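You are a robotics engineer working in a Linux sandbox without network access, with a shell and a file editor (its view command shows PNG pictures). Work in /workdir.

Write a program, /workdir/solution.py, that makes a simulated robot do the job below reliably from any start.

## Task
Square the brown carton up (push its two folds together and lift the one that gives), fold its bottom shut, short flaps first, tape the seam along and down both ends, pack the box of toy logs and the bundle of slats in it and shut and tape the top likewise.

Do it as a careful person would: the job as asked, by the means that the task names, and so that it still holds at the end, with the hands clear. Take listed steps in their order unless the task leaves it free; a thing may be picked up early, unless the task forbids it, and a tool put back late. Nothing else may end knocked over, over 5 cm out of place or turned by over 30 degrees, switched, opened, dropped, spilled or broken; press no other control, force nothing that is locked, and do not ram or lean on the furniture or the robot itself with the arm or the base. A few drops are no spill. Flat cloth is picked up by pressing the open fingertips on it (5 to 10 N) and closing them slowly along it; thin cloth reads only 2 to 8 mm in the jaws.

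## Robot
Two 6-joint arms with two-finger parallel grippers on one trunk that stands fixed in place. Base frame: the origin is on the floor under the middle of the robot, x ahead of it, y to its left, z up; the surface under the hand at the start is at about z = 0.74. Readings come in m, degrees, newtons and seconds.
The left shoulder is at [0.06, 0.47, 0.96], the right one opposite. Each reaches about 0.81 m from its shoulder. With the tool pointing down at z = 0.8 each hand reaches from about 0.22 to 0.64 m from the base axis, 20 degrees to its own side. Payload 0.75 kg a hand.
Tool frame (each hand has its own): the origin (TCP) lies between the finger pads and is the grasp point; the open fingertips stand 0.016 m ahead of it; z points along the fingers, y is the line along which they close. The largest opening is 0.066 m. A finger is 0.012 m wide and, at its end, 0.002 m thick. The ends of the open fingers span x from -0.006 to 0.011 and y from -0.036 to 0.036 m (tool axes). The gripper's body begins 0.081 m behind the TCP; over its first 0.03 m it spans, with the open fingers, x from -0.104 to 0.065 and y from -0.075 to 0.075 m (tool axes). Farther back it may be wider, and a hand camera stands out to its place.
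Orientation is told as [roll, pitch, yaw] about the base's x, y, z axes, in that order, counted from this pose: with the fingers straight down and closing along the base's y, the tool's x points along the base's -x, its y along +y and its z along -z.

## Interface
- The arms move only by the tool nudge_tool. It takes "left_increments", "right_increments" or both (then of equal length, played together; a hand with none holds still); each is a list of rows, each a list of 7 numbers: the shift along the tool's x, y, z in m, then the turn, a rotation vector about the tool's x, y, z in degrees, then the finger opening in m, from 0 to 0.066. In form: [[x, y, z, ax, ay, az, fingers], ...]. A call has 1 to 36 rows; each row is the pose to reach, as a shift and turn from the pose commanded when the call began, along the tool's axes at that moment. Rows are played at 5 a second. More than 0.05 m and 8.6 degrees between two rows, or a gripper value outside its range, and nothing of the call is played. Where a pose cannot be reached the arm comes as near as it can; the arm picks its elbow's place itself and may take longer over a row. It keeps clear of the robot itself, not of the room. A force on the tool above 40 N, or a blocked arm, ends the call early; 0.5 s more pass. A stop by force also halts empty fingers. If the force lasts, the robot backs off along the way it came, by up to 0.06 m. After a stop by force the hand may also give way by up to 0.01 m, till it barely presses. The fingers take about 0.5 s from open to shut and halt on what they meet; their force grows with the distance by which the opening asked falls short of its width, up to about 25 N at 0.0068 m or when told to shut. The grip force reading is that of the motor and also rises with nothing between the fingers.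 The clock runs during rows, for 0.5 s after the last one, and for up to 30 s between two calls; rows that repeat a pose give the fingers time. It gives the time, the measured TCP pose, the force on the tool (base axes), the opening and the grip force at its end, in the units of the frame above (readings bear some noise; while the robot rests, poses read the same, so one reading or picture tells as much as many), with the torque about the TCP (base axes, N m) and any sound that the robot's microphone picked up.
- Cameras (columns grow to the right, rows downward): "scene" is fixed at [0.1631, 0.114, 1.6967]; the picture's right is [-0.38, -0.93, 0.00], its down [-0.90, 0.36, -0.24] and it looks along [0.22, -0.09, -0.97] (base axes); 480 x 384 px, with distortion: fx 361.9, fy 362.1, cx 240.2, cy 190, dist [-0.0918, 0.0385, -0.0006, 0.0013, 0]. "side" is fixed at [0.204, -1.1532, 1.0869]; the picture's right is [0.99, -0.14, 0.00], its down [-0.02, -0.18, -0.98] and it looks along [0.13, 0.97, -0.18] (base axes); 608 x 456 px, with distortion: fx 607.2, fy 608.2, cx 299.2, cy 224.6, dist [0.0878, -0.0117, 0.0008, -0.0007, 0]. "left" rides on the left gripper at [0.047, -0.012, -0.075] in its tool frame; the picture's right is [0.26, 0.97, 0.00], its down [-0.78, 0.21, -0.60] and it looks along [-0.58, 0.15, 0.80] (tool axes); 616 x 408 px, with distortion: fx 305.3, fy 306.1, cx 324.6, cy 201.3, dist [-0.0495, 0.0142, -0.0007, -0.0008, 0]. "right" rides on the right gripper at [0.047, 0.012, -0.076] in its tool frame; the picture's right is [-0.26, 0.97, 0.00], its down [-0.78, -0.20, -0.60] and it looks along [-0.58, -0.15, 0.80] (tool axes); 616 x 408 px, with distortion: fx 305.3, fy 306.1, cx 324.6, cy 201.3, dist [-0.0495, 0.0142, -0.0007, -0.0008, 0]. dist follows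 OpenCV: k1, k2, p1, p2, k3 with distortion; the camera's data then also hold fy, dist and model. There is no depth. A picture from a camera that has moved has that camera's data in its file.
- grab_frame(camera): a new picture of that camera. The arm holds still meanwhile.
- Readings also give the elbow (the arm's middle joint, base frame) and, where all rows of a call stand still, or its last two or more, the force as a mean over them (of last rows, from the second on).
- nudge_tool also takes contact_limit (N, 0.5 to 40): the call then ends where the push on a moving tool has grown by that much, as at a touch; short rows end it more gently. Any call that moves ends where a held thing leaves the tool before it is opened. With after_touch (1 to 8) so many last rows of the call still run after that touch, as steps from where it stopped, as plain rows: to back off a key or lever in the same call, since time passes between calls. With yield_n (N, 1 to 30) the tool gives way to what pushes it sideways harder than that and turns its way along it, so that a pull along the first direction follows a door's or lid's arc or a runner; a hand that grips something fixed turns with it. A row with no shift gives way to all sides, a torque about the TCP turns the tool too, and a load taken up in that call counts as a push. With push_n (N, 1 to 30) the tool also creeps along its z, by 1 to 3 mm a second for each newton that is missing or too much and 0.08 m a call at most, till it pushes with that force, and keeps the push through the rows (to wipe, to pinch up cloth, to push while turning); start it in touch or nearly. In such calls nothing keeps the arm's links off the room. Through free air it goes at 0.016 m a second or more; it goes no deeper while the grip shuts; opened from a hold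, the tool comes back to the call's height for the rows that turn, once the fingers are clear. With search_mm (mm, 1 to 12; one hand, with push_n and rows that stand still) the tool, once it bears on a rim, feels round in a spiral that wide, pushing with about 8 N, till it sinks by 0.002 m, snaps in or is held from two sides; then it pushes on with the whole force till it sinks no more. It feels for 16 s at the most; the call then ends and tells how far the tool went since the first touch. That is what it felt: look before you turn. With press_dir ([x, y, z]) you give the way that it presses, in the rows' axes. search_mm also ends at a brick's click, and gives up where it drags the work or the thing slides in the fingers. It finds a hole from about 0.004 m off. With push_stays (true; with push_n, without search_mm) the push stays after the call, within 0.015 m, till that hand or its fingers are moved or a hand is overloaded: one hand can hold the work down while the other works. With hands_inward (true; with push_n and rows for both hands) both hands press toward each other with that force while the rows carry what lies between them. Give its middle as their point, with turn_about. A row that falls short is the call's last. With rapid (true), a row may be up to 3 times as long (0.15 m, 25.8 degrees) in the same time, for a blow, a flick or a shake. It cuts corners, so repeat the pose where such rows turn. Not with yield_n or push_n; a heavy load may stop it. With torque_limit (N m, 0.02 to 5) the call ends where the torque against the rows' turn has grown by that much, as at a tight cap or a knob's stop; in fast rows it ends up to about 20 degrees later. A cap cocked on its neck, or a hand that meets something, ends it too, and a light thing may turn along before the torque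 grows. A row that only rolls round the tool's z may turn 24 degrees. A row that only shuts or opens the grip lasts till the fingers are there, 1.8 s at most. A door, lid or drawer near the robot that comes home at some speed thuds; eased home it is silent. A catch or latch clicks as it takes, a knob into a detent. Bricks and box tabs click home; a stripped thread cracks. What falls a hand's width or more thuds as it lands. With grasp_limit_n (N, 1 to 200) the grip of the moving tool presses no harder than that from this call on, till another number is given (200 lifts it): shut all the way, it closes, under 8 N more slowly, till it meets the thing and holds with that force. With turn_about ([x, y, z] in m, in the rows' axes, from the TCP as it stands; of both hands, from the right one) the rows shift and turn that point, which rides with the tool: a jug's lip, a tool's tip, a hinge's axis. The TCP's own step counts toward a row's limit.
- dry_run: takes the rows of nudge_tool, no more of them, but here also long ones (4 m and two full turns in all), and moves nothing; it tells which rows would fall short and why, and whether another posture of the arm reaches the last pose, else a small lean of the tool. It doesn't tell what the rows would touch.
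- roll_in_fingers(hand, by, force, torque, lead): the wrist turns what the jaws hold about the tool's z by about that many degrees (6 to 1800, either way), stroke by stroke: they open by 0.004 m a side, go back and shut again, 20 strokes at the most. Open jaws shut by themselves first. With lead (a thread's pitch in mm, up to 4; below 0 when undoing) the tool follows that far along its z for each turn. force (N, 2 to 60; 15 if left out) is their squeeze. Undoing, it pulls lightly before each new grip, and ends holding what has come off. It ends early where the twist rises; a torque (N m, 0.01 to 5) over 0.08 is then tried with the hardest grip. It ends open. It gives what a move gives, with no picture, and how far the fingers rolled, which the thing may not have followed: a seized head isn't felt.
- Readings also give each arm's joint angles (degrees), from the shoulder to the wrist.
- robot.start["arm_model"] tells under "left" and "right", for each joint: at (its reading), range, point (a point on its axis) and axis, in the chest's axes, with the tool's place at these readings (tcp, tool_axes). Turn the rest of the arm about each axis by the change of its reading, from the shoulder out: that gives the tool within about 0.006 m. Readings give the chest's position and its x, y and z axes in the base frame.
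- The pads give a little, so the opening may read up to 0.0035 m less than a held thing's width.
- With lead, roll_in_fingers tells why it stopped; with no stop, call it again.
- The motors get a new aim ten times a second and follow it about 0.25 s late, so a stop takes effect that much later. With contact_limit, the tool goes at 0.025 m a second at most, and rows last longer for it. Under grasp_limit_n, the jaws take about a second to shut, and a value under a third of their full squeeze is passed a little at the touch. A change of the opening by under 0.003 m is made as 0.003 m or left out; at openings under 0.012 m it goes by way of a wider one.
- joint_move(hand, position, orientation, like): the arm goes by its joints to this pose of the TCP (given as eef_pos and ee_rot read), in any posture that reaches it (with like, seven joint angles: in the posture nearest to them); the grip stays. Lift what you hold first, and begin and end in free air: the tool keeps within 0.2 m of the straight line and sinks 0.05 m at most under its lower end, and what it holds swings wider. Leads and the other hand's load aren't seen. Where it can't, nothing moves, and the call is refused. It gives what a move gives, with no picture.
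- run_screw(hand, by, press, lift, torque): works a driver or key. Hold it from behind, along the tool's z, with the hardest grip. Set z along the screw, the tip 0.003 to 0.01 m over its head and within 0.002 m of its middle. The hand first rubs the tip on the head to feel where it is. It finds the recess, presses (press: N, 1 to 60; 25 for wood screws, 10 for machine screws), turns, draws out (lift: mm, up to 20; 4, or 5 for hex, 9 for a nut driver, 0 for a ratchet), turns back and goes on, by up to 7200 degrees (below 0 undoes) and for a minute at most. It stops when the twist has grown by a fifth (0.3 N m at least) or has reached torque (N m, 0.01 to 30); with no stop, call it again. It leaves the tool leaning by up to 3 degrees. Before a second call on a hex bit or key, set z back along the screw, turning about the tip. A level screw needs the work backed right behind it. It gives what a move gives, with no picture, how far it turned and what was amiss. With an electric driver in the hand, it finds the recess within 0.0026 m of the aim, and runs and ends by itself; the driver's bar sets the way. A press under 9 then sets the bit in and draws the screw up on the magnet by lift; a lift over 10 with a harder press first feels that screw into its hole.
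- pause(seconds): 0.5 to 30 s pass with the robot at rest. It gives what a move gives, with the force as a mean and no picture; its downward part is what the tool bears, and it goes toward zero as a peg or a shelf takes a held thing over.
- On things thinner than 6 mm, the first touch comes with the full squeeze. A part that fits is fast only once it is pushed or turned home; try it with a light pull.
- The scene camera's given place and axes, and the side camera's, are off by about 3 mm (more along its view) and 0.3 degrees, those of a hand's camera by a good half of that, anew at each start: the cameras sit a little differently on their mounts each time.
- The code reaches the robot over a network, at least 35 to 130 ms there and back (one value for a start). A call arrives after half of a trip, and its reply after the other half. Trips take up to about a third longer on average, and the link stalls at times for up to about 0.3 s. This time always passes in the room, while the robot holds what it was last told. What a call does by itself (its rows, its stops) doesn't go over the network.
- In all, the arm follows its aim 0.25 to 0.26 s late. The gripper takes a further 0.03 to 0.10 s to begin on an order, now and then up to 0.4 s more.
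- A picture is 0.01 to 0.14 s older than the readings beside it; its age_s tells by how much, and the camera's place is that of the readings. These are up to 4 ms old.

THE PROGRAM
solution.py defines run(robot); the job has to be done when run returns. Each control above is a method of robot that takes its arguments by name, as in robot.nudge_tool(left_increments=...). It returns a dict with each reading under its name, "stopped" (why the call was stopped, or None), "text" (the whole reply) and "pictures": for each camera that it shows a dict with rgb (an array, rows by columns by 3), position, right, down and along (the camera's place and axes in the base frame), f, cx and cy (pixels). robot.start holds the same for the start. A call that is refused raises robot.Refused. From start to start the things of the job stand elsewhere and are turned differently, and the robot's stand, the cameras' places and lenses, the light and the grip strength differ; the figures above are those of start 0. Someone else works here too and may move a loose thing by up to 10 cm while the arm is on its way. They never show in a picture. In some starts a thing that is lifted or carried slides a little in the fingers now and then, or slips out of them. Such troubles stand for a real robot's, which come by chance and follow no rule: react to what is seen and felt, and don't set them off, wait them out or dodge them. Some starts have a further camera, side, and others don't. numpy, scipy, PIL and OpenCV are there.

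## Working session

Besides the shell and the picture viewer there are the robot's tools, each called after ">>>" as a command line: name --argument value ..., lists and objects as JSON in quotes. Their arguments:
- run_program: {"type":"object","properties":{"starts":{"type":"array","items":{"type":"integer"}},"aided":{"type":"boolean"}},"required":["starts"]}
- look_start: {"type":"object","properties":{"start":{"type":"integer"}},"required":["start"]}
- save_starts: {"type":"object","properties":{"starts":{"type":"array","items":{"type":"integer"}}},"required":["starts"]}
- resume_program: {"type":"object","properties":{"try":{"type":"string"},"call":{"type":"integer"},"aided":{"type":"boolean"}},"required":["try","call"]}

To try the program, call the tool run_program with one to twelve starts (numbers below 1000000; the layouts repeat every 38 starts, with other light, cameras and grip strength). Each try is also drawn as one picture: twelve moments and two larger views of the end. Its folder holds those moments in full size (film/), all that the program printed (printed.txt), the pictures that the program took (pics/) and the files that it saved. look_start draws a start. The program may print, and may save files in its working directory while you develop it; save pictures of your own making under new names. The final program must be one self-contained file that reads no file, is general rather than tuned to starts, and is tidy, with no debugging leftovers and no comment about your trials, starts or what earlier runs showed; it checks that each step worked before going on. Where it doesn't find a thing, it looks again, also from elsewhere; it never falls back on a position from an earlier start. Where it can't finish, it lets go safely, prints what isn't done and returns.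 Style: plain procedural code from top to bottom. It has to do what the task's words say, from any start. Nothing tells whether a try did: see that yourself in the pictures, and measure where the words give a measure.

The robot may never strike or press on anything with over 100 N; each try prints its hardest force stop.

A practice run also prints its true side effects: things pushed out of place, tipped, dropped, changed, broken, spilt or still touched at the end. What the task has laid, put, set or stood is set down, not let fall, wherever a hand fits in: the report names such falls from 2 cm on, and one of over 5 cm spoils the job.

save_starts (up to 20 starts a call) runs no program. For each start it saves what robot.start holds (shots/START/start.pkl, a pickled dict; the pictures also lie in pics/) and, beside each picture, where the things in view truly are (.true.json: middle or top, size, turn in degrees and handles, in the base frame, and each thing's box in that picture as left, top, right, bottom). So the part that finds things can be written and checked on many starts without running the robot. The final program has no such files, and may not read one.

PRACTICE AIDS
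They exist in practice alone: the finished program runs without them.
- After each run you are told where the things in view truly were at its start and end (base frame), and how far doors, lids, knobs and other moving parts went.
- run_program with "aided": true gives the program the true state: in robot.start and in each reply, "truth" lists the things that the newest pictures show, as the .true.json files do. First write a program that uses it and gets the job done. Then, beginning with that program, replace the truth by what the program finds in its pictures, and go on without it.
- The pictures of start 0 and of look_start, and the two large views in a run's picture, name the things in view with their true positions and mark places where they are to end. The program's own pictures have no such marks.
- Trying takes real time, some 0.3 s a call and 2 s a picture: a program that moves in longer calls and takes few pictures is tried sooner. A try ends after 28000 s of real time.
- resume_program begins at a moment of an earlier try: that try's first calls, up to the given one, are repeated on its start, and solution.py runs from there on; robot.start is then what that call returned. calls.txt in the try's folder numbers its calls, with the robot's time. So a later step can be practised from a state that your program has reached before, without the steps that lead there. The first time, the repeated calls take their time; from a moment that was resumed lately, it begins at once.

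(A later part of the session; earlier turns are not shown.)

```bash
cd /workdir && cat src/parts && wc -l src/*.py && cat src/core.py
```

```text
src/core.py src/see.py src/find.py src/job.py
   334 src/core.py
   296 src/core_h1.py
   252 src/core_old.py
   177 src/dev.py
   131 src/dev_h1.py
   142 src/dev_i1.py
   133 src/dev_old.py
   239 src/find.py
   157 src/find_i1.py
   582 src/job.py
   274 src/job_h1.py
   440 src/job_i1.py
   153 src/see.py
   164 src/see_old.py
  3474 total
import re
from collections import namedtuple

import cv2
import numpy as np
from scipy.optimize import minimize
from scipy.spatial.transform import Rotation as Rot

HANDS = ("left", "right")
CAMERAS = ("scene", *HANDS)
SIDE = {"left": -1, "right": 1}
X, Y, UP = np.eye(3)
TOOL_DOWN = np.diag([-1.0, 1.0, -1.0])
TOOL_IN_WRIST = np.array([[0.0, 0.0, 1.0], [0.0, 1.0, 0.0], [-1.0, 0.0, 0.0]])
UPPER_ARM, UPPER_BEND, FOREARM, HAND = 0.3059, 11.23, 0.3, 0.1997
JOINT_LOW = np.array([-175, -104, 13, -173, -103, -173])
JOINT_HIGH = np.array([175, 69, 176, 173, 124, 173])
NEUTRAL = (10.0, -5.0, 95.0, 0.0, 80.0, 0.0)
OPEN = 0.066
HAND_POINTS = np.array([(x, y, z) for xs, ys, zs in (((0.002,), (-0.036, 0.036), (0.016, -0.02, -0.05)),
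                                                     ((-0.03, 0.03), (-0.075, -0.025, 0.025, 0.075), (-0.081, -0.14)),
                                                     ((-0.104, -0.07, 0.065), (-0.025, 0.025), (-0.078, -0.115)),
                                                     ((-0.035, 0.035), (-0.035, 0.035), (-0.2,)))
                        for x in xs for y in ys for z in zs])
SLACK = np.array([0.17, 0.3, 0.48, 0.15, 0.27, 0.2])
SAG = np.array([[0, 0, 0], [1.055, 0.754, 0.181], [0, 0.401, 0.035], [0, 0, 0.545], [0, 0, 0.29], [0, 0, 0]])
LOAD_SAG = np.array([0, 1.15, 0.5, 3.5, 2.3, 3.0])
SOFTNESS = np.array([0.26, 0.3, 0.18, 0.7, 0.2, 3.0])
S = {}


class Unfinished(Exception):
    pass


def unit(v):
    return np.asarray(v, float) / np.linalg.norm(v)


def turn(axis, degrees):
    return cv2.Rodrigues(unit(axis) * np.radians(degrees))[0]


def level(heading):
    return np.array([np.cos(np.radians(heading)), np.sin(np.radians(heading)), 0.0])


def heading_of(v):
    return float(np.degrees(np.arctan2(v[1], v[0])))


def wrap(angle, period=360):
    return (angle + period / 2) % period - period / 2


def aim(heading, dip, roll=0.0):
    """Tool axes with the fingers pointing along heading, dip degrees below the horizon."""
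    return turn(UP, heading) @ turn(Y, dip - 90) @ TOOL_DOWN @ turn(UP, roll)


def shoulder(h):
    return np.array([0.06, -0.47 * SIDE[h], 0.96])


def links(h, q):
    """The axes of the six joints, the directions of upper arm, forearm and hand, and the tool's axes."""
    s = SIDE[h]
    waist = turn(UP, s * q[0])
    fore = waist @ turn(Y, q[1] + q[2] - 90) @ turn(X, s * q[3])
    hand = fore @ turn(Y, q[4]) @ turn(X, s * q[5])
    joints = np.array([s * UP, waist[:, 1], waist[:, 1], s * fore[:, 0], fore[:, 1], s * hand[:, 0]])
    return joints, np.array([waist @ turn(Y, q[1] + UPPER_BEND) @ UP, fore[:, 0], hand[:, 0]]), hand @ TOOL_IN_WRIST


def forward(h, q):
    _, limbs, axes = links(h, q)
    return shoulder(h) + np.array([UPPER_ARM, FOREARM, HAND]) @ limbs, axes


def sag(h, q):
    """By how many degrees each joint gives under the weight of the arm and of what the hand carries."""
    joints, limbs, axes = links(h, q)
    levers = SAG @ limbs
    if S["load"][h] is not None:
        from_wrist = HAND * limbs[2] + axes @ S["load"][h]
        from_elbow = from_wrist + FOREARM * limbs[1]
        from_shoulder = from_elbow + UPPER_ARM * limbs[0]
        levers += LOAD_SAG[:, None] * np.array([from_shoulder] * 2 + [from_elbow] + [from_wrist] * 3)
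    return np.sum(joints * np.cross(UP, levers), axis=1)


def strain(h, q, push):
    """By how many degrees each joint has to be led on for the tool to push with the given force."""
    joints, limbs, _ = links(h, q)
    levers = np.cumsum((np.array([[UPPER_ARM], [FOREARM], [HAND]]) * limbs)[::-1], axis=0)[[2, 2, 1, 0, 0, 0]]
    return SOFTNESS * np.sum(joints * np.cross(levers, push), axis=1)


def inverse(h, p, axes, near):
    """Joint angles for a tool pose, nearest to the given ones; None if the arm is too short."""
    s = SIDE[h]
    w = p - HAND * axes[:, 2] - shoulder(h)
    d = np.linalg.norm(w)
    if d >= UPPER_ARM + FOREARM:
        return None
    lift = np.degrees(np.arcsin(w[2] / d) + np.arccos((UPPER_ARM ** 2 + d * d - FOREARM ** 2) / (2 * UPPER_ARM * d)))
    bend = np.degrees(np.arccos((UPPER_ARM ** 2 + FOREARM ** 2 - d * d) / (2 * UPPER_ARM * FOREARM)))
    arm = [s * heading_of(w), 90 - lift - UPPER_BEND, 180 - bend + UPPER_BEND]
    m = (turn(UP, s * arm[0]) @ turn(Y, arm[1] + arm[2] - 90)).T @ axes @ TOOL_IN_WRIST.T
    a, b, c = np.degrees([np.arctan2(m[1, 0], -m[2, 0]), np.arccos(np.clip(m[0, 0], -1, 1)), np.arctan2(m[0, 1], m[0, 2])])
    ways = [np.array(arm + [s * a, b, s * c]), np.array(arm + [s * a + 180, -b, s * c + 180])]
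    ways = sorted((near + wrap(q - near) for q in ways), key=lambda q: np.abs(q - near).sum())
    return ways[0] if within(h, ways[0]) or abs(near[4]) > 20 else wrap(ways[1])


def note(reply):
    """Keeps a reply's readings, with the tool poses corrected by the joints' offsets."""
    for h in HANDS:
        if h + "_eef_pos" in reply:
            axes = Rot.from_euler("xyz", reply[h + "_ee_rot"], degrees=True).as_matrix() @ TOOL_DOWN
            S["read"][h] = (np.array(reply[h + "_eef_pos"]), axes)
            S["joints"][h] = np.delete(reply[h + "_joint angles"], 2)
            S["at"][h] = true_pose(h, S["read"][h], S["joints"][h], S["offset"][h])
            S["force"][h] = np.array(reply[h + "_ft_force"])
            S["width"][h] = reply[h + "_gripper_width"]
    S["heard"] += reply.get("heard", "")
    S["views"] = None
    return reply


def true_pose(h, read, joints, offset):
    (p0, r0), (p1, r1) = forward(h, joints), forward(h, joints + offset)
    return read[0] + p1 - p0, r1 @ r0.T @ read[1]


def begin(robot):
    S.update(robot=robot, read={}, at={}, joints={}, force={}, width={}, heard="", things={}, cast={}, packed=[], way_back=None,
             mount={camera: np.zeros(6) for camera in CAMERAS},
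             offset={h: np.zeros(6) for h in HANDS}, lead={h: np.zeros(6) for h in HANDS},
             grip={h: OPEN for h in HANDS}, push={h: np.zeros(3) for h in HANDS}, load={h: None for h in HANDS})
    note(robot.start)
    S["sent"] = dict(S["read"])
    S["goal"] = dict(S["joints"])
    S["cmd"] = dict(S["at"])


def set_offsets(h, offset):
    S["goal"][h] = S["goal"][h] + offset - S["offset"][h]
    S["offset"][h] = np.array(offset, float)
    S["cmd"][h] = forward(h, S["goal"][h])
    S["at"][h] = true_pose(h, S["read"][h], S["joints"][h], S["offset"][h])


def between(a, b, t):
    swing = Rot.from_matrix(a[1].T @ b[1]).as_rotvec()
    return (a[0] + (b[0] - a[0]) * t, a[1] @ Rot.from_rotvec(swing * t).as_matrix(),
            *(u + (v - u) * t for u, v in zip(a[2:], b[2:])))


def gap(a, b):
    return np.linalg.norm(b[0] - a[0]), np.degrees(Rot.from_matrix(a[1].T @ b[1]).magnitude())


def within(h, q):
    return q is not None and np.all(JOINT_LOW < q - S["offset"][h]) and np.all(q - S["offset"][h] < JOINT_HIGH)


def plan_rows(h, poses):
    """Turns true poses into rows of (joints, lead against the joints' friction, pose to send, opening)."""
    q, lead, rows = S["goal"][h], S["lead"][h], []
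    for p, axes, grip, push in poses:
        new = inverse(h, p, axes, q)
        if not within(h, new):
            raise Unfinished(f"the {h} hand can't reach {np.round(p, 3)}")
        give = sag(h, new)
        slack = SLACK + np.eye(6)[1] * 0.6 * abs(give[1])
        lead = np.clip(lead + 8 * (new - q), -slack, slack)
        q = new
        rows.append((q, lead, forward(h, q - S["offset"][h] - give + lead + strain(h, q, push)), grip, push))
    return rows


def play(rows):
    """Plays planned rows and keeps track of where the command lies afterwards."""
    for k in range(0, len(next(iter(rows.values()))), 36):
        part = {h: r[k:k + 36] for h, r in rows.items()}
        args = {}
        for h, r in part.items():
            p0, r0 = S["sent"][h]
            args[h + "_increments"] = [
                [*map(float, r0.T @ (p - p0)), *map(float, Rot.from_matrix(r0.T @ axes).as_rotvec(degrees=True)),
                 float(np.clip(grip, 0, OPEN))] for _, _, (p, axes), grip, _ in r]
        reply = note(S["robot"].nudge_tool(**args))
        short = next((f"{key}: {text}" for key, text in reply.items() if "out of reach" in key
                      and max(map(float, re.findall(r"short by ([\d.]+) m", text)), default=1) > 0.012), None)
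        if reply["stopped"] or short:
            for h in HANDS if reply["stopped"] else part:
                rest_at(h, S["joints"][h] + S["offset"][h])
            raise Unfinished(reply["stopped"] or short)
        for h, r in part.items():
            S["goal"][h], S["lead"][h], S["sent"][h], S["grip"][h], S["push"][h] = r[-1]
            S["cmd"][h] = forward(h, S["goal"][h])
            S["goal"][h] = inverse(h, *S["cmd"][h], S["joints"][h] + S["offset"][h])


def rest_at(h, q):
    """Notes that the command lies where it holds the arm at these true joint angles."""
    S["goal"][h], S["cmd"][h], S["sent"][h] = q, forward(h, q), forward(h, q - S["offset"][h] - sag(h, q))
    S["lead"][h], S["push"][h] = np.zeros(6), np.zeros(3)


def move(left=None, right=None, step=0.03, swing=7.0):
    """Takes one or both hands along straight lines through (position, axes[, opening[, push]]) poses."""
    paths = {h: [p] if isinstance(p, tuple) else list(p) for h, p in zip(HANDS, (left, right)) if p is not None}
    last = {h: (*S["cmd"][h], S["grip"][h], S["push"][h]) for h in paths}
    poses = {h: [] for h in paths}
    for k in range(max(map(len, paths.values()))):
        goal = {}
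        for h, path in paths.items():
            w = path[min(k, len(path) - 1)]
            w = (*w, None, np.zeros(3)) if len(w) == 2 else (*w, np.zeros(3))[:4]
            goal[h] = tuple(old if new is None else np.asarray(new, float) for old, new in zip(last[h], w))
        n = max(int(max(np.divide(gap(last[h], goal[h]), (step, swing)).max(),
                        np.linalg.norm(goal[h][3] - last[h][3]) / 8) - 1e-6) + 1 for h in paths)
        for h in paths:
            poses[h] += [between(last[h], goal[h], (i + 1) / n) for i in range(n)]
        last = goal
    rows = {h: plan_rows(h, poses[h]) for h in paths}
    for h in rows:
        sent = [S["sent"][h]] + [row[2] for row in rows[h]]
        if step > 0.002 and any(d > 0.048 or a > 8.4 for d, a in map(gap, sent, sent[1:])):
            return move(left, right, 0.7 * step, 0.7 * swing)
    play(rows)


def follow(h, q, poses):
    """The joint angles along a path begun in posture q, or None where a joint leaves its range or has to race."""
    way, last = [q], poses[0]
    for pose in poses[1:]:
        d, a = gap(last, pose)
        n = int(max(d / 0.02, a / 6)) + 1
        for i in range(n):
            way.append(inverse(h, *between(last[:2], pose[:2], (i + 1) / n), way[-1]))
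            if not within(h, way[-1]) or np.abs(way[-1] - way[-2]).max() > 45:
                return None
        last = pose
    return np.array(way)


def posture(h, poses, spare=0.5):
    """The joint angles at the first pose from which the arm gets through the others best, or None."""
    q = inverse(h, *poses[0][:2], np.zeros(6))
    options = []
    for start in [] if q is None else (q, wrap(q * [1, 1, 1, 1, -1, 1] + [0, 0, 0, 180, 0, 180])):
        way = follow(h, start, poses) if within(h, start) else None
        if way is not None:
            room = np.minimum(way - S["offset"][h] - JOINT_LOW, JOINT_HIGH - way + S["offset"][h])
            if room.min() > spare:
                cost = np.abs(start - S["goal"][h]).max() - 8 * min(room[:, 3:].min(), 25) + 60 * (start[4] < 0)
                options.append((cost, start))
    return min(options, key=lambda option: option[0])[1] if options else None


def reaches(h, poses, spare=0.5):
    return posture(h, poses, spare) is not None


def glide(h, q):
    """Turns all joints evenly to these angles."""
    steps = int(np.abs(q - S["goal"][h]).max() / 6) + 2
    move(**{h: [forward(h, angles) for angles in np.linspace(S["goal"][h], q, steps)[1:]]}, step=0.04, swing=8)


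def swing_to(h, q):
    """Takes an arm by its joints to these joint angles; tells whether the robot found a way."""
    p, axes = forward(h, q - S["offset"][h] - sag(h, q))
    try:
        reply = note(S["robot"].joint_move(
            hand=h, position=p.tolist(), like=np.insert(q, 2, 0).tolist(),
            orientation=Rot.from_matrix(axes @ TOOL_DOWN).as_euler("xyz", degrees=True).tolist()))
    except S["robot"].Refused:
        return False
    if reply["stopped"]:
        for hand in HANDS:
            rest_at(hand, S["joints"][hand] + S["offset"][hand])
        raise Unfinished(reply["stopped"])
    rest_at(h, q)
    return True


def jump(h, *poses):
    """Takes a hand through free air to the first pose, in a posture that suits the ones to follow."""
    q = posture(h, poses)
    if q is None:
        raise Unfinished(f"the {h} hand can't reach {np.round(poses[0][0], 3)} and go on from there")
    way = follow(h, S["goal"][h], [S["cmd"][h], poses[0]])
    if way is not None and np.abs(way[-1] - q).max() < 1 and np.abs(np.diff(way, axis=0)).max() < 20:
        move(**{h: poses[0]}, step=0.04, swing=8)
    elif swing_to(h, q) or swing_to(h, np.array(NEUTRAL)) and swing_to(h, q):
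        move(**{h: poses[0]})
    else:
        raise Unfinished(f"the {h} arm finds no way to {np.round(poses[0][0], 3)}")


def hand_points(poses):
    return np.concatenate([pose[0] + HAND_POINTS @ pose[1].T for pose in poses])


def clearance(points, without=None):
    """How near the points come to the things that have been seen."""
    return min((np.abs((points - centre) @ axes) - size / 2).max(axis=1).min()
               for name, (centre, axes, size) in S["things"].items() if name != without)


def at(point, axes, part, *opening):
    """The tool pose that brings a part of the hand, given in the tool's axes, to a point."""
    return (point - axes @ part, axes, *opening)


def where(h, part):
    return S["at"][h][0] + S["at"][h][1] @ part


def shifted(pose, by):
    return (pose[0] + by, *pose[1:])


def pressing(pose, newtons):
    return (*pose[:3], -UP * newtons)


def both(path, **options):
    """Moves both hands along the path that a function gives for each."""
    move(**{h: path(h) for h in HANDS}, **options)
```

```bash
cd /workdir && sed -n 1,420p src/job.py
```

```text
TIP_FRONT, TIP_END, TIP_BACK = (np.array([x, 0, 0.016]) for x in (-0.003, 0.0045, 0.008))
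ROLLER = np.array([0.2325, -0.0345, 0])
GUN_WIDTH = 0.022
GUN_MIDDLE = np.array([0.094, 0.018, 0])
GUN_GRIP = (np.array([0.036, 0, -0.011]), aim(0, 55, 180))
GUN_HANGING = (GUN_GRIP[0], turn(Y, -13.5) @ GUN_GRIP[1])
GUN_UPRIGHT = np.array([[0, 0, 1.0], [0, 1, 0], [-1, 0, 0]])
GUN_ALOFT = (0, -8, 85, 0, 70)
FOOT_SLIDE = ([20, 75], [0, 45])
TAPING_PLACES = ((np.array([0.362, -0.138, TABLE]), 134), (np.array([0.395, -0.145, TABLE]), 134))
PACKING_PLACES = ((np.array([0.367, -0.09, TABLE]), 116), (np.array([0.4, -0.08, TABLE]), 114))


def spot(box, along, across=0, height=0):
    """A point given in mm to the left of, behind and above the reference point of a carton (point, heading)."""
    return box[0] + (level(box[1]) * along + level(box[1] - 90) * across + UP * height) / 1000


def inward(h, box):
    return box[1] + 90 - 90 * SIDE[h]


def from_end(h, box, along, across, height, opening=66, dip=45, part=TIP_BACK):
    """A hand that comes from its own end of the carton, its fingertips that many mm from the middle."""
    return at(spot(box, -SIDE[h] * along, across, height), aim(inward(h, box), dip), part, opening / 1000)


def raised(box, z):
    return np.array([box[0][0], box[0][1], z]), box[1]


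def partway(a, b, t):
    return a[0] + (b[0] - a[0]) * t, a[1] + (b[1] - a[1]) * t


def apart(a, b, distance, angle):
    return np.linalg.norm((a[0] - b[0])[:2]) > distance or abs(wrap(a[1] - b[1], 180)) > angle


def get_ready(path):
    """Takes both hands to the start of their paths and makes sure that the carton is still where it was."""
    for h in HANDS:
        jump(h, *path(h))
    box = S["carton"]
    *point, heading = locate([look(camera) for camera in CAMERAS], box.parts, box[1] + np.arange(-30, 31, 10), (*box[0][:2], box[1]))
    if apart((np.array([*point, TABLE]), heading), box, 0.014, 7):
        raise Unfinished("the carton has been moved")


def folding_pose(h, flat, wall, squeeze=0, press=0, gap=0):
    """Where a hand has its fold when the short walls have risen to the given angle.

    The left hand backs its fold near the table. The right fingertips sit in the notch of theirs and press along the
    wall, which keeps the carton's foot from sliding."""
    cos, sin, _ = level(wall)
    slide = np.interp(wall, *FOOT_SLIDE)
    if h == "left":
        dip = np.interp(wall, [10, 60, 90], [72, 64, 42])
        along, height = 103 + 4 * sin - slide, 12 * level(dip)[0] - 1 + np.interp(wall, [60, 90], [0, 26])
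    else:
        dip = np.interp(wall, [20, 90, 138], [66, 70, 80])
        along, height = 103 + 140 * cos + 3 * sin + slide, 140 * sin + np.interp(wall, [12, 45], [4, 2])
    inwards = SIDE[h] * level(flat[1])
    return (*from_end(h, flat, along + gap, 0, height, 55, dip, TIP_FRONT),
            squeeze * inwards + (h == "right") * press * (cos * inwards - sin * UP))


def squaring_path(h, flat, start=2):
    walls = [wall for wall in (20, 60, 90, 138)[:4 - (h == "left")] if wall > start]
    path = [folding_pose(h, flat, start, gap=12), *(folding_pose(h, flat, wall) for wall in walls)]
    return [shifted(path[0], UP * 0.1), *path]


def can_square(flat, spare):
    """Whether both arms get through squaring up and standing up a carton that lies there."""
    standing = standing_paths((spot(flat, -52), flat[1] + 2))
    return all(clearance(hand_points(squaring_path(h, flat))) > 0.002 * spare
               and reaches(h, squaring_path(h, flat), 1 + spare) and reaches(h, standing[h], 1 + spare) for h in HANDS)


def dragging_pose(h, flat, height, newtons=0):
    return pressing(at(spot(flat, -70 - SIDE[h] * 100, 0, height), aim(SIDE[h] * 70, 60), TIP_END, 0.0), newtons)


def better_place(flat):
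    """The nearest free place where the flat carton can be worked on."""
    shifts = (0, -0.02, 0.02, -0.04, 0.04, -0.07, 0.07, -0.11, 0.11)
    options = [(np.hypot(dx, dy) + 0.001 * abs(by), (spot(flat, -70) + [dx, dy, 0] + 0.07 * level(flat[1] + by), flat[1] + by))
               for dx in shifts for dy in shifts for by in np.array([0, 0.5, 1]) * (92 - flat[1])]
    for _, goal in sorted(options, key=lambda option: option[0]):
        outline = np.array([spot(goal, along, across, 5) for along in range(-245, 106, 25) for across in range(-115, 116, 23)])
        if goal[0][0] > S["work"][0][0] and clearance(outline) > 0 and can_square(goal, 4):
            return goal
    raise Unfinished("there is no room to square the carton up")


def drag_flat(flat, goal):
    pose = dragging_pose
    get_ready(lambda h: [pose(h, flat, 120), pose(h, flat, 12), pose(h, goal, 12)])
    both(lambda h: pose(h, flat, 30), step=0.02)
    both(lambda h: pose(h, flat, 12, 6), step=0.006)
    both(lambda h: [pose(h, partway(flat, goal, t), 12, 6) for t in (0.25, 0.5, 0.75, 1)], step=0.008)
    both(lambda h: pose(h, goal, 120), step=0.02)


def open_tube(tube):
    """Pushes the two folds together, lifts the right one and bends the creases over until they stay square."""
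    def fold(*states):
        both(lambda h: [shifted(folding_pose(h, flat, *state), UP * rise[h]) for state in states], step=0.005)
        return np.linalg.norm(where("left", TIP_FRONT) - where("right", TIP_FRONT))
    start = 2 if tube.wall < 12 else tube.wall
    flat, rise = (spot(tube, np.interp(start, *FOOT_SLIDE)), tube[1]), dict(left=0, right=0)
    get_ready(lambda h: squaring_path(h, flat, start))
    both(lambda h: shifted(folding_pose(h, flat, start, gap=12), UP * 0.02))
    if start < 12:
        # Only a push level with the creases opens them, so the fingertips first feel where the table is.
        both(lambda h: from_end(h, flat, 115 + 140 * (h == "right"), 0, -1, 55, 69, TIP_FRONT), step=0.006)
        rise = {h: np.clip(where(h, TIP_BACK)[2] - TABLE, -0.004, 0.006) for h in HANDS}
        for change in (0, 0.002, -0.004):
            rise["right"] += change
            span = fold((2, 0, 0, 12), (2, 0, 0, 6), (2,), (2, 12))
            if any(fold((20, squeeze)) < span - 0.0028 for squeeze in (16, 22)):
                break
            fold((2, 10), (2, 0, 0, 12))
        else:
            raise Unfinished("the folds of the carton don't give")
    else:
        fold((start, 0, 0, 12), (start,), (start, 12 if start < 20 else 4))
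    fold(*(state for state in ((20, 15), (30, 10), (45, 5, 4), (60, 3, 8), (75, 2, 12), (90, 2, 12)) if state[0] > start))
    move(left=from_end("left", flat, 145, 0, 170, 66, 45), step=0.02)
    move(right=[folding_pose("right", flat, wall, 0, 12) for wall in (100, 110, 120, 130, 138)], step=0.005)
    move(right=[shifted(folding_pose("right", flat, wall, gap=gap), UP * 0.004)
                for wall, gap in ((138, 0), (125, 4), (110, 8), (90, 12), (75, 15))], step=0.008)
    move(right=shifted(folding_pose("right", flat, 75, gap=30), UP * 0.06), step=0.02)


def clamp_pose(h, box, spin, dip, gap):
    """The shut left hand is a pivot on its end wall; the open right hand is spun about the carton's long axis."""
    if h == "left":
        axes = aim(min(box[1] - 180, -80), np.interp(box[0][2] - TABLE, [0.06, 0.11], [38, 30]), 45)
        return at(spot(box, 112 + gap), axes, TIP_END, 0.0)
    axes = turn(level(box[1]), spin) @ aim(inward(h, box), dip)
    return at(spot(box, -109 - gap - 5.5 * abs(np.sin(np.radians(dip)))), axes, TIP_END, OPEN)


def carrying_paths(start, goal, spins, dips, lift, swerve=0, squeeze=12):
    """For each hand: down beside the carton, onto its end wall, up, round and down to the goal, and away."""
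    paths = {}
    for h in HANDS:
        before, after = clamp_pose(h, start, spins[0], dips[0], 25), clamp_pose(h, goal, spins[1], dips[1], 25)
        paths[h] = [shifted(before, UP * 0.14), before, clamp_pose(h, start, spins[0], dips[0], -squeeze)]
        for t in np.linspace(0, 1, 13):
            point, heading = partway(start, goal, t)
            box = raised((point, heading + swerve * np.sin(np.pi * t)), lift)
            paths[h].append(clamp_pose(h, box, np.interp(t, [0, 1], spins), np.interp(t, [0, 1], dips), -squeeze))
        paths[h] += [clamp_pose(h, goal, spins[1], dips[1], -squeeze), after,
                     shifted(clamp_pose(h, goal, spins[1], dips[1], 25), UP * 0.2)]
    return paths


def carry(paths):
    """Clamps the carton between its end walls, takes it along the paths and sets it down."""
    get_ready(paths.get)
    both(lambda h: paths[h][1], step=0.02)
    both(lambda h: paths[h][2], step=0.005)
    both(lambda h: paths[h][3:-3], step=0.012, swing=5)
    both(lambda h: paths[h][-3:-1], step=0.006)
    both(lambda h: paths[h][-1], step=0.025)


def standing_paths(tube):
    point, heading = S["work"]
    goal = (spot((point + X * 0.006, heading), 0, 15, 114), heading - 6)
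    return carrying_paths(raised(tube, TABLE + 0.089), goal, (30, 120), (32, -38), TABLE + 0.18, -5)


def square_up():
    """Opens the flat carton into a square tube and stands that on end, bottom up."""
    if find_carton(survey(), INVERTED):
        return True
    tube = seek_carton()
    for name in PARTS:
        note_thing(name, seek(name, find_thing, name))
    if tube.wall > 70:
        carry(standing_paths((spot(tube, -75 / np.tan(np.radians(tube.wall))), tube[1])))
    elif tube.wall > 12 or can_square(tube, 0):
        open_tube(tube)
    else:
        drag_flat(tube, better_place(tube))


def turn_over():
    """Turns the carton onto its taped bottom."""
    if S["turned"]:
        return bool(seek_carton(UPRIGHT))
    box = seek_carton(INVERTED)
    if apart(box, S["work"], 0.03, 10):
        return slide(box, S["work"], INVERTED)
    start, goal = raised(box, TABLE + 0.111), raised(S["packing"], TABLE + 0.054)
    carry(carrying_paths(start, goal, (182, -2), (-40, 40), TABLE + 0.195, -6))
    S["turned"] = True


def slide(box, goal, top):
    height = TABLE + (0.112 if top == INVERTED else 0.06)
    carry(carrying_paths(raised(box, height), raised(goal, height), (0, 0), (42, 42), height, squeeze=4))


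def astride(h, lid, finger, along, across, height, roll, opening, newtons=0, dip=45):
    """A hand astride the long flap on its left, placed by its inner (-1) or outer (1) fingertip."""
    part = np.array([0.008 if finger < 0 else 0.002, finger * opening / 2000, 0.016])
    point = spot(lid, -SIDE[h] * along, -SIDE[h] * across, height)
    return pressing(at(point, aim(inward(h, lid), dip, roll), part, opening / 1000), newtons)


def folding_path(h, lid):
    return [from_end(h, lid, 140, 0, 105, 56, 56), from_end(h, lid, 135, 0, 50, 56), astride(h, lid, -1, 135, 34, 50, 0, 66),
            astride(h, lid, -1, 89, 32, -10, 90, 66), astride(h, lid, 1, 62, 34, 2, 90, 66, 14, 74),
            astride(h, lid, 1, 160, 32, 100, 90, 66, 0, 60)]


def fold_short_flaps(lid, depth):
    """Pushes each short flap in with two fingertips, which also keeps the carton square."""
    def path(*rows):
        return lambda h: [pressing(from_end(h, lid, along, 0, z, 56), newtons) for along, z, newtons in rows]
    get_ready(lambda h: folding_path(h, lid))
    both(path((135, 50, 0)), step=0.02)
    both(path((107, 50, 0), (87, 42, 0), (77, 24, 1), (77, 5, 4), (82, -depth, 7)), step=0.006)
    both(path((82, 10, 0), (100, 35, 0), (135, 50, 0)), step=0.012)


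def fold_long_flaps(lid):
    """One finger of each hand keeps a short flap down while the other rolls a long flap over it."""
    def path(finger, *rows):
        return lambda h: [astride(h, lid, finger, *row) for row in rows]
    both(path(-1, (135, 34, 50, 0, 66), (100, 34, 40, 0, 66), (86, 32, 24, 15, 66)), step=0.015)
    both(path(-1, (86, 32, 5, 25, 66, 2), (89, 32, -10, 30, 66, 10), (89, 32, -10, 40, 66, 20)), step=0.006)
    both(path(-1, (89, 32, -8, 55, 66, 22), (89, 32, -7, 65, 66, 22), (89, 32, -6, 75, 62, 22), (89, 32, -6, 90, 52, 22)),
         step=0.003, swing=3)
    for h in HANDS[::-1]:
        move(**{h: path(1, (54, 33, 29, 90, 54, 9, 56), (57, 34, 28, 90, 60, 6, 65), (62, 35, 24, 90, 66, 6, 72))(h)},
             step=0.004, swing=3)
        move(**{h: astride(h, lid, 1, 62, 34, 2, 90, 66, 14, 74)}, step=0.005)
    move(left=[astride("left", lid, 1, 62, 36, 45, 90, 66, 0, 74), astride("left", lid, 1, 70, 36, 75, 90, 66, 0, 65),
               from_end("left", lid, 70, 12, 75, dip=50), from_end("left", lid, 60, 12, 50, dip=50)], step=0.015)
    move(left=[from_end("left", lid, 58, 10, 25, dip=50), pressing(from_end("left", lid, 58, 3, 2, dip=50), 14)], step=0.006)
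    move(right=[astride("right", lid, 1, 62, 34, 30, 90, 66, 0, 74), astride("right", lid, 1, 160, 32, 100, 90, 66, 0, 60)], step=0.015)


def hold_flaps(lid):
    """Presses long flaps that have sprung up down again, with a finger of the left hand on each."""
    path = [from_end("left", lid, along, 0, z, dip=50) for along, z in ((90, 130), (60, 60), (58, 25), (58, 2))]
    get_ready({"left": path, "right": [LOOKOUTS[0]["right"]]}.get)
    move(left=path[1], step=0.015)
    move(left=[path[2], pressing(path[3], 14)], step=0.006)


def gun_pose(lid, along, height, lean, across=0):
    """The tool pose for the gun's roller at that place over the seam, its handle leaning ahead by lean degrees."""
    grip, axes = S["gun"]
    gun = turn(UP, lid[1] + 90) @ turn(X, lean) @ GUN_UPRIGHT
    return spot(lid, along, across, height) + gun @ (grip - ROLLER), gun @ axes


def handle_pose(gun, grip):
    return gun[0] + turn(UP, gun[1]) @ grip[0], turn(UP, gun[1]) @ grip[1]


def gun_path(gun, grip):
    """Down to the gun's handle; the hand comes in turned, since the wrist can't follow the arm's own plane here."""
    for twist in (0, -4, 4, -8, 8, -12, 12):
        for lead in (-20, 20):
            hold = handle_pose((gun[0], gun[1] + twist), grip)
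            path = [shifted(handle_pose((gun[0], gun[1] + twist + lead), grip), UP * 0.18), shifted(hold, UP * 0.04), hold]
            if reaches("right", path, 4):
                return path
    raise Unfinished("the right hand can't reach the tape gun's place")


def roll_aloft(*poses):
    """Gets to the first pose by way of a posture in which the wrist is free to roll with the gun in hand."""
    q = posture("right", poses)
    if q is None:
        raise Unfinished("the right hand can't take the tape gun along its way")
    if abs(q[5] - S["goal"]["right"][5]) > 90:
        glide("right", np.array([*GUN_ALOFT, S["goal"]["right"][5]]))
        glide("right", np.array([*GUN_ALOFT, q[5]]))
    jump("right", *poses)


def holds(h, width):
    return abs(S["width"][h] - width) < 0.005


def take_gun():
    """Picks the tape gun up by its handle; after a miss or a slip it looks again."""
    gun = S["gun_place"]
    for _ in range(5):
        path = gun_path(gun, GUN_GRIP)
        move(right=(None, None, OPEN))
        roll_aloft(*path)
        gun, expected = find_thing([look("right"), look("scene")], GUN), gun
        if gun is None:
            break
        if apart(gun, expected, 0.02, 10):
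            continue
        S["gun_home"], path = S["gun_home"] or gun, gun_path(gun, GUN_GRIP)
        roll_aloft(*path)
        try:
            move(right=path[1:], step=0.014)
            move(right=[(*path[2], 0.0)] * 4)
            if holds("right", GUN_WIDTH):
                S["gun"], S["load"]["right"] = GUN_HANGING, GUN_GRIP[1].T @ (GUN_MIDDLE - GUN_GRIP[0])
                move(right=[path[1], path[0], shifted(path[0], UP * 0.1)], step=0.014)
        except Unfinished as trouble:
            print(f"Trouble with the tape gun: {trouble}")
        if holds("right", GUN_WIDTH):
            return
        S["load"]["right"] = None
        move(right=[(None, None, OPEN)] * 3 + [shifted(S["cmd"]["right"], UP * 0.04), path[0]], step=0.014)
        swing_to("right", S["goal"]["right"])
    raise Unfinished("the tape gun can't be picked up")


def note_grip():
    """Sees from outside how the gun sits in the fingers."""
    def grip(along, aside, deep, pivot, pry):
        return GUN_HANGING[0] + [along, aside, deep], turn(Y, pivot) @ turn(UP, -pry) @ GUN_HANGING[1]

    def build(*values):
        point, axes = grip(*values)
        axes = S["at"]["right"][1] @ axes.T
        return placed([*GUN_PARTS, ("card", drum(*ROLLER[:2] * 1000, 13, (-24, 24)))], S["at"]["right"][0] - axes @ point, axes)
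    if not holds("right", GUN_WIDTH):
        raise Unfinished("the tape gun is no longer held")
    S["gun"] = grip(*fit([look("scene"), look("left")], build, [(0, 0, 0, pivot, 0) for pivot in (0, -8, 8)],
                         [0.005, 0.002, 0.003, 3, 2], [0.008, 0.002, 0.003, 5, 1]))


def lay_gun_down():
    """Puts the gun back where it lay; held level, it hangs with its handle against the palm."""
    path = gun_path(S["gun_home"], (S["gun"][0], GUN_HANGING[1]))
    roll_aloft(shifted(path[0], UP * 0.1), *path)
    move(right=path[:2], step=0.016)
    move(right=shifted(path[2], UP * 0.002), step=0.005)
    S["load"]["right"], S["gun"] = None, GUN_HANGING
    move(right=[(*path[2], OPEN)] * 3 + path[1::-1], step=0.016)
    roll_aloft(LOOKOUTS[0]["right"])


def side_hold(lid, height):
    return at(spot(lid, 35, 56, height), aim(lid[1] + 132, 50), TIP_BACK, 0.0)


def taping_path(lid):
    return [gun_pose(lid, *row) for row in
            ((-175, 60, -25), (-145, -39, -56), (-104, 5, -56), (-103, 20, -35), (100, 0, -10), (114, 2, 72), (100, -32, 68))]


def roll_tape(lid, *rows, step=0.005):
    """Takes the gun through (along, height, lean) rows; tells whether tape was heard to run off the roll."""
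    S["heard"] = ""
    move(right=[gun_pose(lid, *row) for row in rows], step=step, swing=3)
    return "rip" in S["heard"]


def press_on(lid, alongs, height, lean, widest):
    """Leads the roller into an end wall till the tape takes or the handle pries the fingers apart; tells how far."""
    for along in alongs:
        if roll_tape(lid, (along, height, lean)) or S["width"]["right"] > widest:
            break
    return along


def tape_seam(lid):
    """Rolls tape up the right end, along the seam and down the left end, and cuts it there."""
    roll_aloft(*taping_path(lid))
    note_grip()
    roll_tape(lid, (-160, 10, -40), (-145, -39, -56), step=0.015)
    width = S["width"]["right"]
    along = press_on(lid, range(-113, -94, 3), -39, -56, width + 0.0007) + 2
    roll_tape(lid, (along, 2, -56), (along, 10, -50), (-103, 20, -35), (-102, 18, -22), (-100, 4, -14), (-94, 0, -10))
    if not roll_tape(lid, (-80, -2, -10), (-5, -2, -10)):
        raise Unfinished("the tape hasn't taken hold")
    move(left=[from_end("left", lid, 60, 0, 30), from_end("left", lid, 80, 30, 40, 0), side_hold(lid, 40)], step=0.012, swing=5)
    move(left=side_hold(lid, -20), step=0.006)
    roll_tape(lid, (90, -2, -10))
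    roll_tape(lid, (106, 0, 0), (116, -2, 10), (117, -4, 25), (116, 0, 65), (114, 2, 72))
    along = press_on(lid, range(108, 91, -4), 2, 72, width + 0.0016) - 2
    roll_tape(lid, (along, -12, 72))
    if not roll_tape(lid, (along - 2, -32, 68)):
        press_on(lid, (along - 6, along - 10), -28, 68, width + 0.002)
    roll_tape(lid, (along, -38, 45), (along, -41, 28))
    roll_tape(lid, (135, -38, 22), (140, 50, 15), step=0.01)
    move(right=[gun_pose(lid, 60, 80, 0), gun_pose(lid, -170, 90, -20)], step=0.025)
    note_grip()
    move(left=[side_hold(lid, 40), from_end("left", lid, 170, 0, 120, 66, 50)], step=0.02)


def close_side(top):
    """Folds the upper flaps shut, the short ones first, and tapes their seam."""
    box = seek_carton(top)
    if box.flaps.min() > 70:
        return True
    lid = raised(box, TABLE + top / 1000)
    if apart(box, S["work"], 0.018, 8) or not all(reaches("right", path, 3) for path in (taping_path(lid), folding_path("right", lid))):
        return slide(box, S["work"], top)
    note_thing(GUN, find_thing(survey(), GUN) or S["gun_place"])
    if box.flaps[:2].min() < 30:
        fold_short_flaps(lid, 12 if top == INVERTED else 3)
        fold_long_flaps(lid)
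    else:
        hold_flaps(lid)
    jump("right", LOOKOUTS[0]["right"])
    box = find_carton([look("scene"), look("right")], top)
    if box is None or box.flaps[:2].min() < 70:
        raise Unfinished("the long flaps aren't down")
    take_gun()
```

```bash
cd /workdir && sed -n 420,600p src/job.py
```

```text
    take_gun()
    tape_seam(raised(box, lid[0][2] + 0.002))
    lay_gun_down()


def splay_flaps():
    """Bends the two long flaps outwards, so that a hand fits between them."""
    def pose(h, angle, radius=56, newtons=0):
        sin, cos = np.sin(np.radians(angle)), np.cos(np.radians(angle))
        return (*from_end(h, lid, 0, -SIDE[h] * (72 + radius * sin - 5 * cos), radius * cos + 4 * sin, 0, 56, TIP_END),
                -SIDE[h] * newtons * level(lid[1] - 90))
    box = seek_carton(UPRIGHT)
    if box.flaps[:2].max() < -8:
        return True
    if apart(box, S["packing"], 0.03, 12):
        return slide(box, S["packing"], UPRIGHT)
    lid = raised(box, TABLE + UPRIGHT / 1000)
    get_ready(lambda h: [from_end(h, lid, 150, -SIDE[h] * 50, 150, 0, 56), pose(h, -20, 110), pose(h, 45)])
    both(lambda h: [from_end(h, lid, 0, -SIDE[h] * 50, z, 0, 56, TIP_END) for z in (110, 54)], step=0.015)
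    both(lambda h: [pose(h, 0), *(pose(h, angle, 56, 4) for angle in (15, 30, 47))], step=0.005)
    both(lambda h: [pose(h, angle) for angle in (25, -5)], step=0.01)
    both(lambda h: [from_end(h, lid, along, -SIDE[h] * 60, z, 0, 56, TIP_END) for along, z in ((0, 110), (190, 160))], step=0.02)


def picking_path(name, thing, way_in):
    """The left hand's poses above one of the goods, in front of it and on it, or None where it can't get there."""
    options = []
    for heading in (thing[1], thing[1] + 180):
        hold = at(raised(thing, TABLE + SIZES[name][2] - 0.014)[0] + level(heading) * 0.004, aim(heading, 59), TIP_END)
        above = shifted(hold, UP * 0.18 - 0.05 * unit(hold[0] - shoulder("left")))
        path = [above, shifted(hold, -0.11 * hold[1][:, 2]), hold, shifted(hold, UP * 0.05), above]
        room = clearance(hand_points(path), name)
        if room > 0 and reaches("left", path + way_in):
            options.append((gap(hold, way_in[-1])[1] - 4000 * min(room, 0.02), path))
    return min(options, key=lambda option: option[0])[1] if options else None


def drag_goods(name, thing, way_in):
    """Draws one of the goods over the table with a fingertip, to where the left hand can take it."""
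    def pose(point, height, newtons=0):
        return pressing(at(point + UP * height, aim(heading_of(point - shoulder("left")) - 18, 47), TIP_END, 0.0), newtons)

    def merit(goal):
        outline = np.array([spot(goal, along * SIZES[name][0], 0, -10) for along in range(-500, 501, 100)])
        free = clearance(outline, name) > SIZES[name][1] / 2 + 0.005
        return 2 * free + (picking_path(name, goal, way_in) is not None) - np.linalg.norm(goal[0] - top[0])
    top = raised(thing, TABLE + SIZES[name][2])
    goals = [(np.array([x, y, top[0][2]]), thing[1]) for x in (0.36, 0.41, 0.46, 0.51) for y in (0.13, 0.17)]
    way = max((goal for goal in goals if apart(goal, top, 0.03, 90)), key=merit)[0] - top[0]
    start = top[0] - 0.007 * unit(way)
    end = start + unit(way) * min(np.linalg.norm(way), 0.12)
    above = pose(start - 0.05 * unit(start - shoulder("left")), 0.16)
    jump("left", above, pose(start, 0), pose(end, 0))
    move(left=pose(start, 0.02), step=0.02)
    move(left=[pose(start, 0, 5), pose(end, 0, 5)], step=0.006)
    move(left=pose(end, 0.2), step=0.02)


def pack(name, floor):
    """Takes one of the goods from the table and sets it down in the carton, on what lies there that many mm high."""
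    box = seek_carton(UPRIGHT)
    if seen_inside(survey(), box, name):
        S["packed"].append(name)
        S["things"].pop(name)
        return True
    if apart(box, S["packing"], 0.03, 12):
        return slide(box, S["packing"], UPRIGHT)
    rest = floor + SIZES[name][2] * 1000 - 14
    way_in = [from_end("left", box, along, 0, z, 0, 59, TIP_END) for along, z in
              ((110, 215), (30, 205), (-24, 140), (-24, rest + 25), (-24, rest))]
    S["things"]["carton"] = (spot(box, 0, 0, 82), turn(UP, box[1]), np.array([0.22, 0.15, 0.164]))
    S["things"]["flaps"] = (spot(box, 0, 0, 145), turn(UP, box[1]), np.array([0.21, 0.185, 0.035]))
    goods = {key: note_thing(key, seek(key, find_thing, key)) for key in SIZES if key not in S["packed"]}
    path = picking_path(name, goods[name], way_in)
    if path is None:
        return drag_goods(name, goods[name], way_in)
    jump("left", (*path[0], OPEN), *path, *way_in)
    move(left=path[1])
    seen = find_thing([look("left"), look("scene")], name)
    if seen is None or apart(seen, goods[name], 0.015, 8):
        raise Unfinished(f"the {name} has been moved")
    path = picking_path(name, seen, way_in) or path
    move(left=between(path[1], path[2], 0.6), step=0.02)
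    move(left=path[2], step=0.008)
    move(left=[(*path[2], 0.0)] * 4)
    width = S["width"]["left"]
    S["way_back"] = path[::-1][:3]
    if width < SIZES[name][2] - 0.005:
        raise Unfinished(f"the fingers have missed the {name}")
    move(left=[*path[3:], *way_in[:2]], step=0.02, swing=6)
    if not holds("left", width):
        raise Unfinished(f"the {name} has slipped")
    move(left=way_in[2:4], step=0.012, swing=3)
    move(left=shifted(way_in[-1], -UP * 0.003), step=0.006)
    S["way_back"], loose = None, min(width + 0.017, OPEN)
    move(left=[(*way_in[-1][:2], loose)] * 3 + [(*pose[:2], loose) for pose in way_in[-2::-1]], step=0.016, swing=4)


def get_bearings():
    """Calibrates arms and cameras and chooses the places for taping and packing, as near as the table's edge allows."""
    calibrate()
    note_casts(survey())
    far = ramp(table_front(survey()), 0.265, 0.3)
    S.update(work=partway(*TAPING_PLACES, far), packing=partway(*PACKING_PLACES, far), gun=GUN_HANGING, gun_home=None, turned=False)
    return True


def lift_clear(h):
    """Draws a hand back and up, as far as the arm allows."""
    p, axes = S["cmd"][h]
    back = (p - 0.015 * axes[:, 2] * [1, 1, 0] + 0.015 * UP, axes)
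    for height, pull in ((1.06, 0), (1.06, 0.05), (1.0, 0.05), (1.0, 0.1), (0.95, 0.1)):
        up = shifted(back, UP * max(height - back[0][2], 0) + pull * unit((shoulder(h) - p) * [1, 1, 0]))
        if follow(h, S["goal"][h], [S["cmd"][h], back, up]) is not None:
            return move(**{h: [back, up]}, step=0.015)


def let_go():
    """After a trouble: puts back what the hands hold and takes them clear of the work."""
    for h in HANDS[::-1]:
        lift_clear(h)
    if S["load"]["right"] is not None and S["width"]["right"] > 0.01:
        lay_gun_down()
    if S["way_back"] and S["width"]["left"] > 0.01:
        jump("left", *S["way_back"])
        move(left=[*S["way_back"], *[(None, None, OPEN)] * 3, *S["way_back"][::-1]], step=0.012)
    S["load"]["right"] = S["way_back"] = None


def achieve(step, *args):
    """Repeats a step, which looks first and then acts, until it finds that there is nothing left to do."""
    for _ in range(8):
        try:
            if step(*args):
                return True
        except (Unfinished, S["robot"].Refused) as trouble:
            print(f"Trouble: {trouble}")
            for _ in range(3):
                try:
                    let_go()
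                    break
                except (Unfinished, S["robot"].Refused) as trouble:
                    print(f"Trouble while letting go: {trouble}")
    return False


STEPS = (("calibrating", get_bearings),
         ("squaring the carton up", square_up),
         ("shutting and taping its bottom", close_side, INVERTED),
         ("turning it over", turn_over),
         ("spreading its top flaps", splay_flaps),
         ("packing the toy logs", pack, LOGS, 8),
         ("packing the slats", pack, SLATS, 50),
         ("shutting and taping its top", close_side, UPRIGHT))


def run(robot):
    begin(robot)
    for k, (_, step, *args) in enumerate(STEPS):
        if not achieve(step, *args):
            print("Not done:", ", ".join(words for words, *_ in STEPS[k:]))
            return
    print("The carton is packed, shut and taped.")
```

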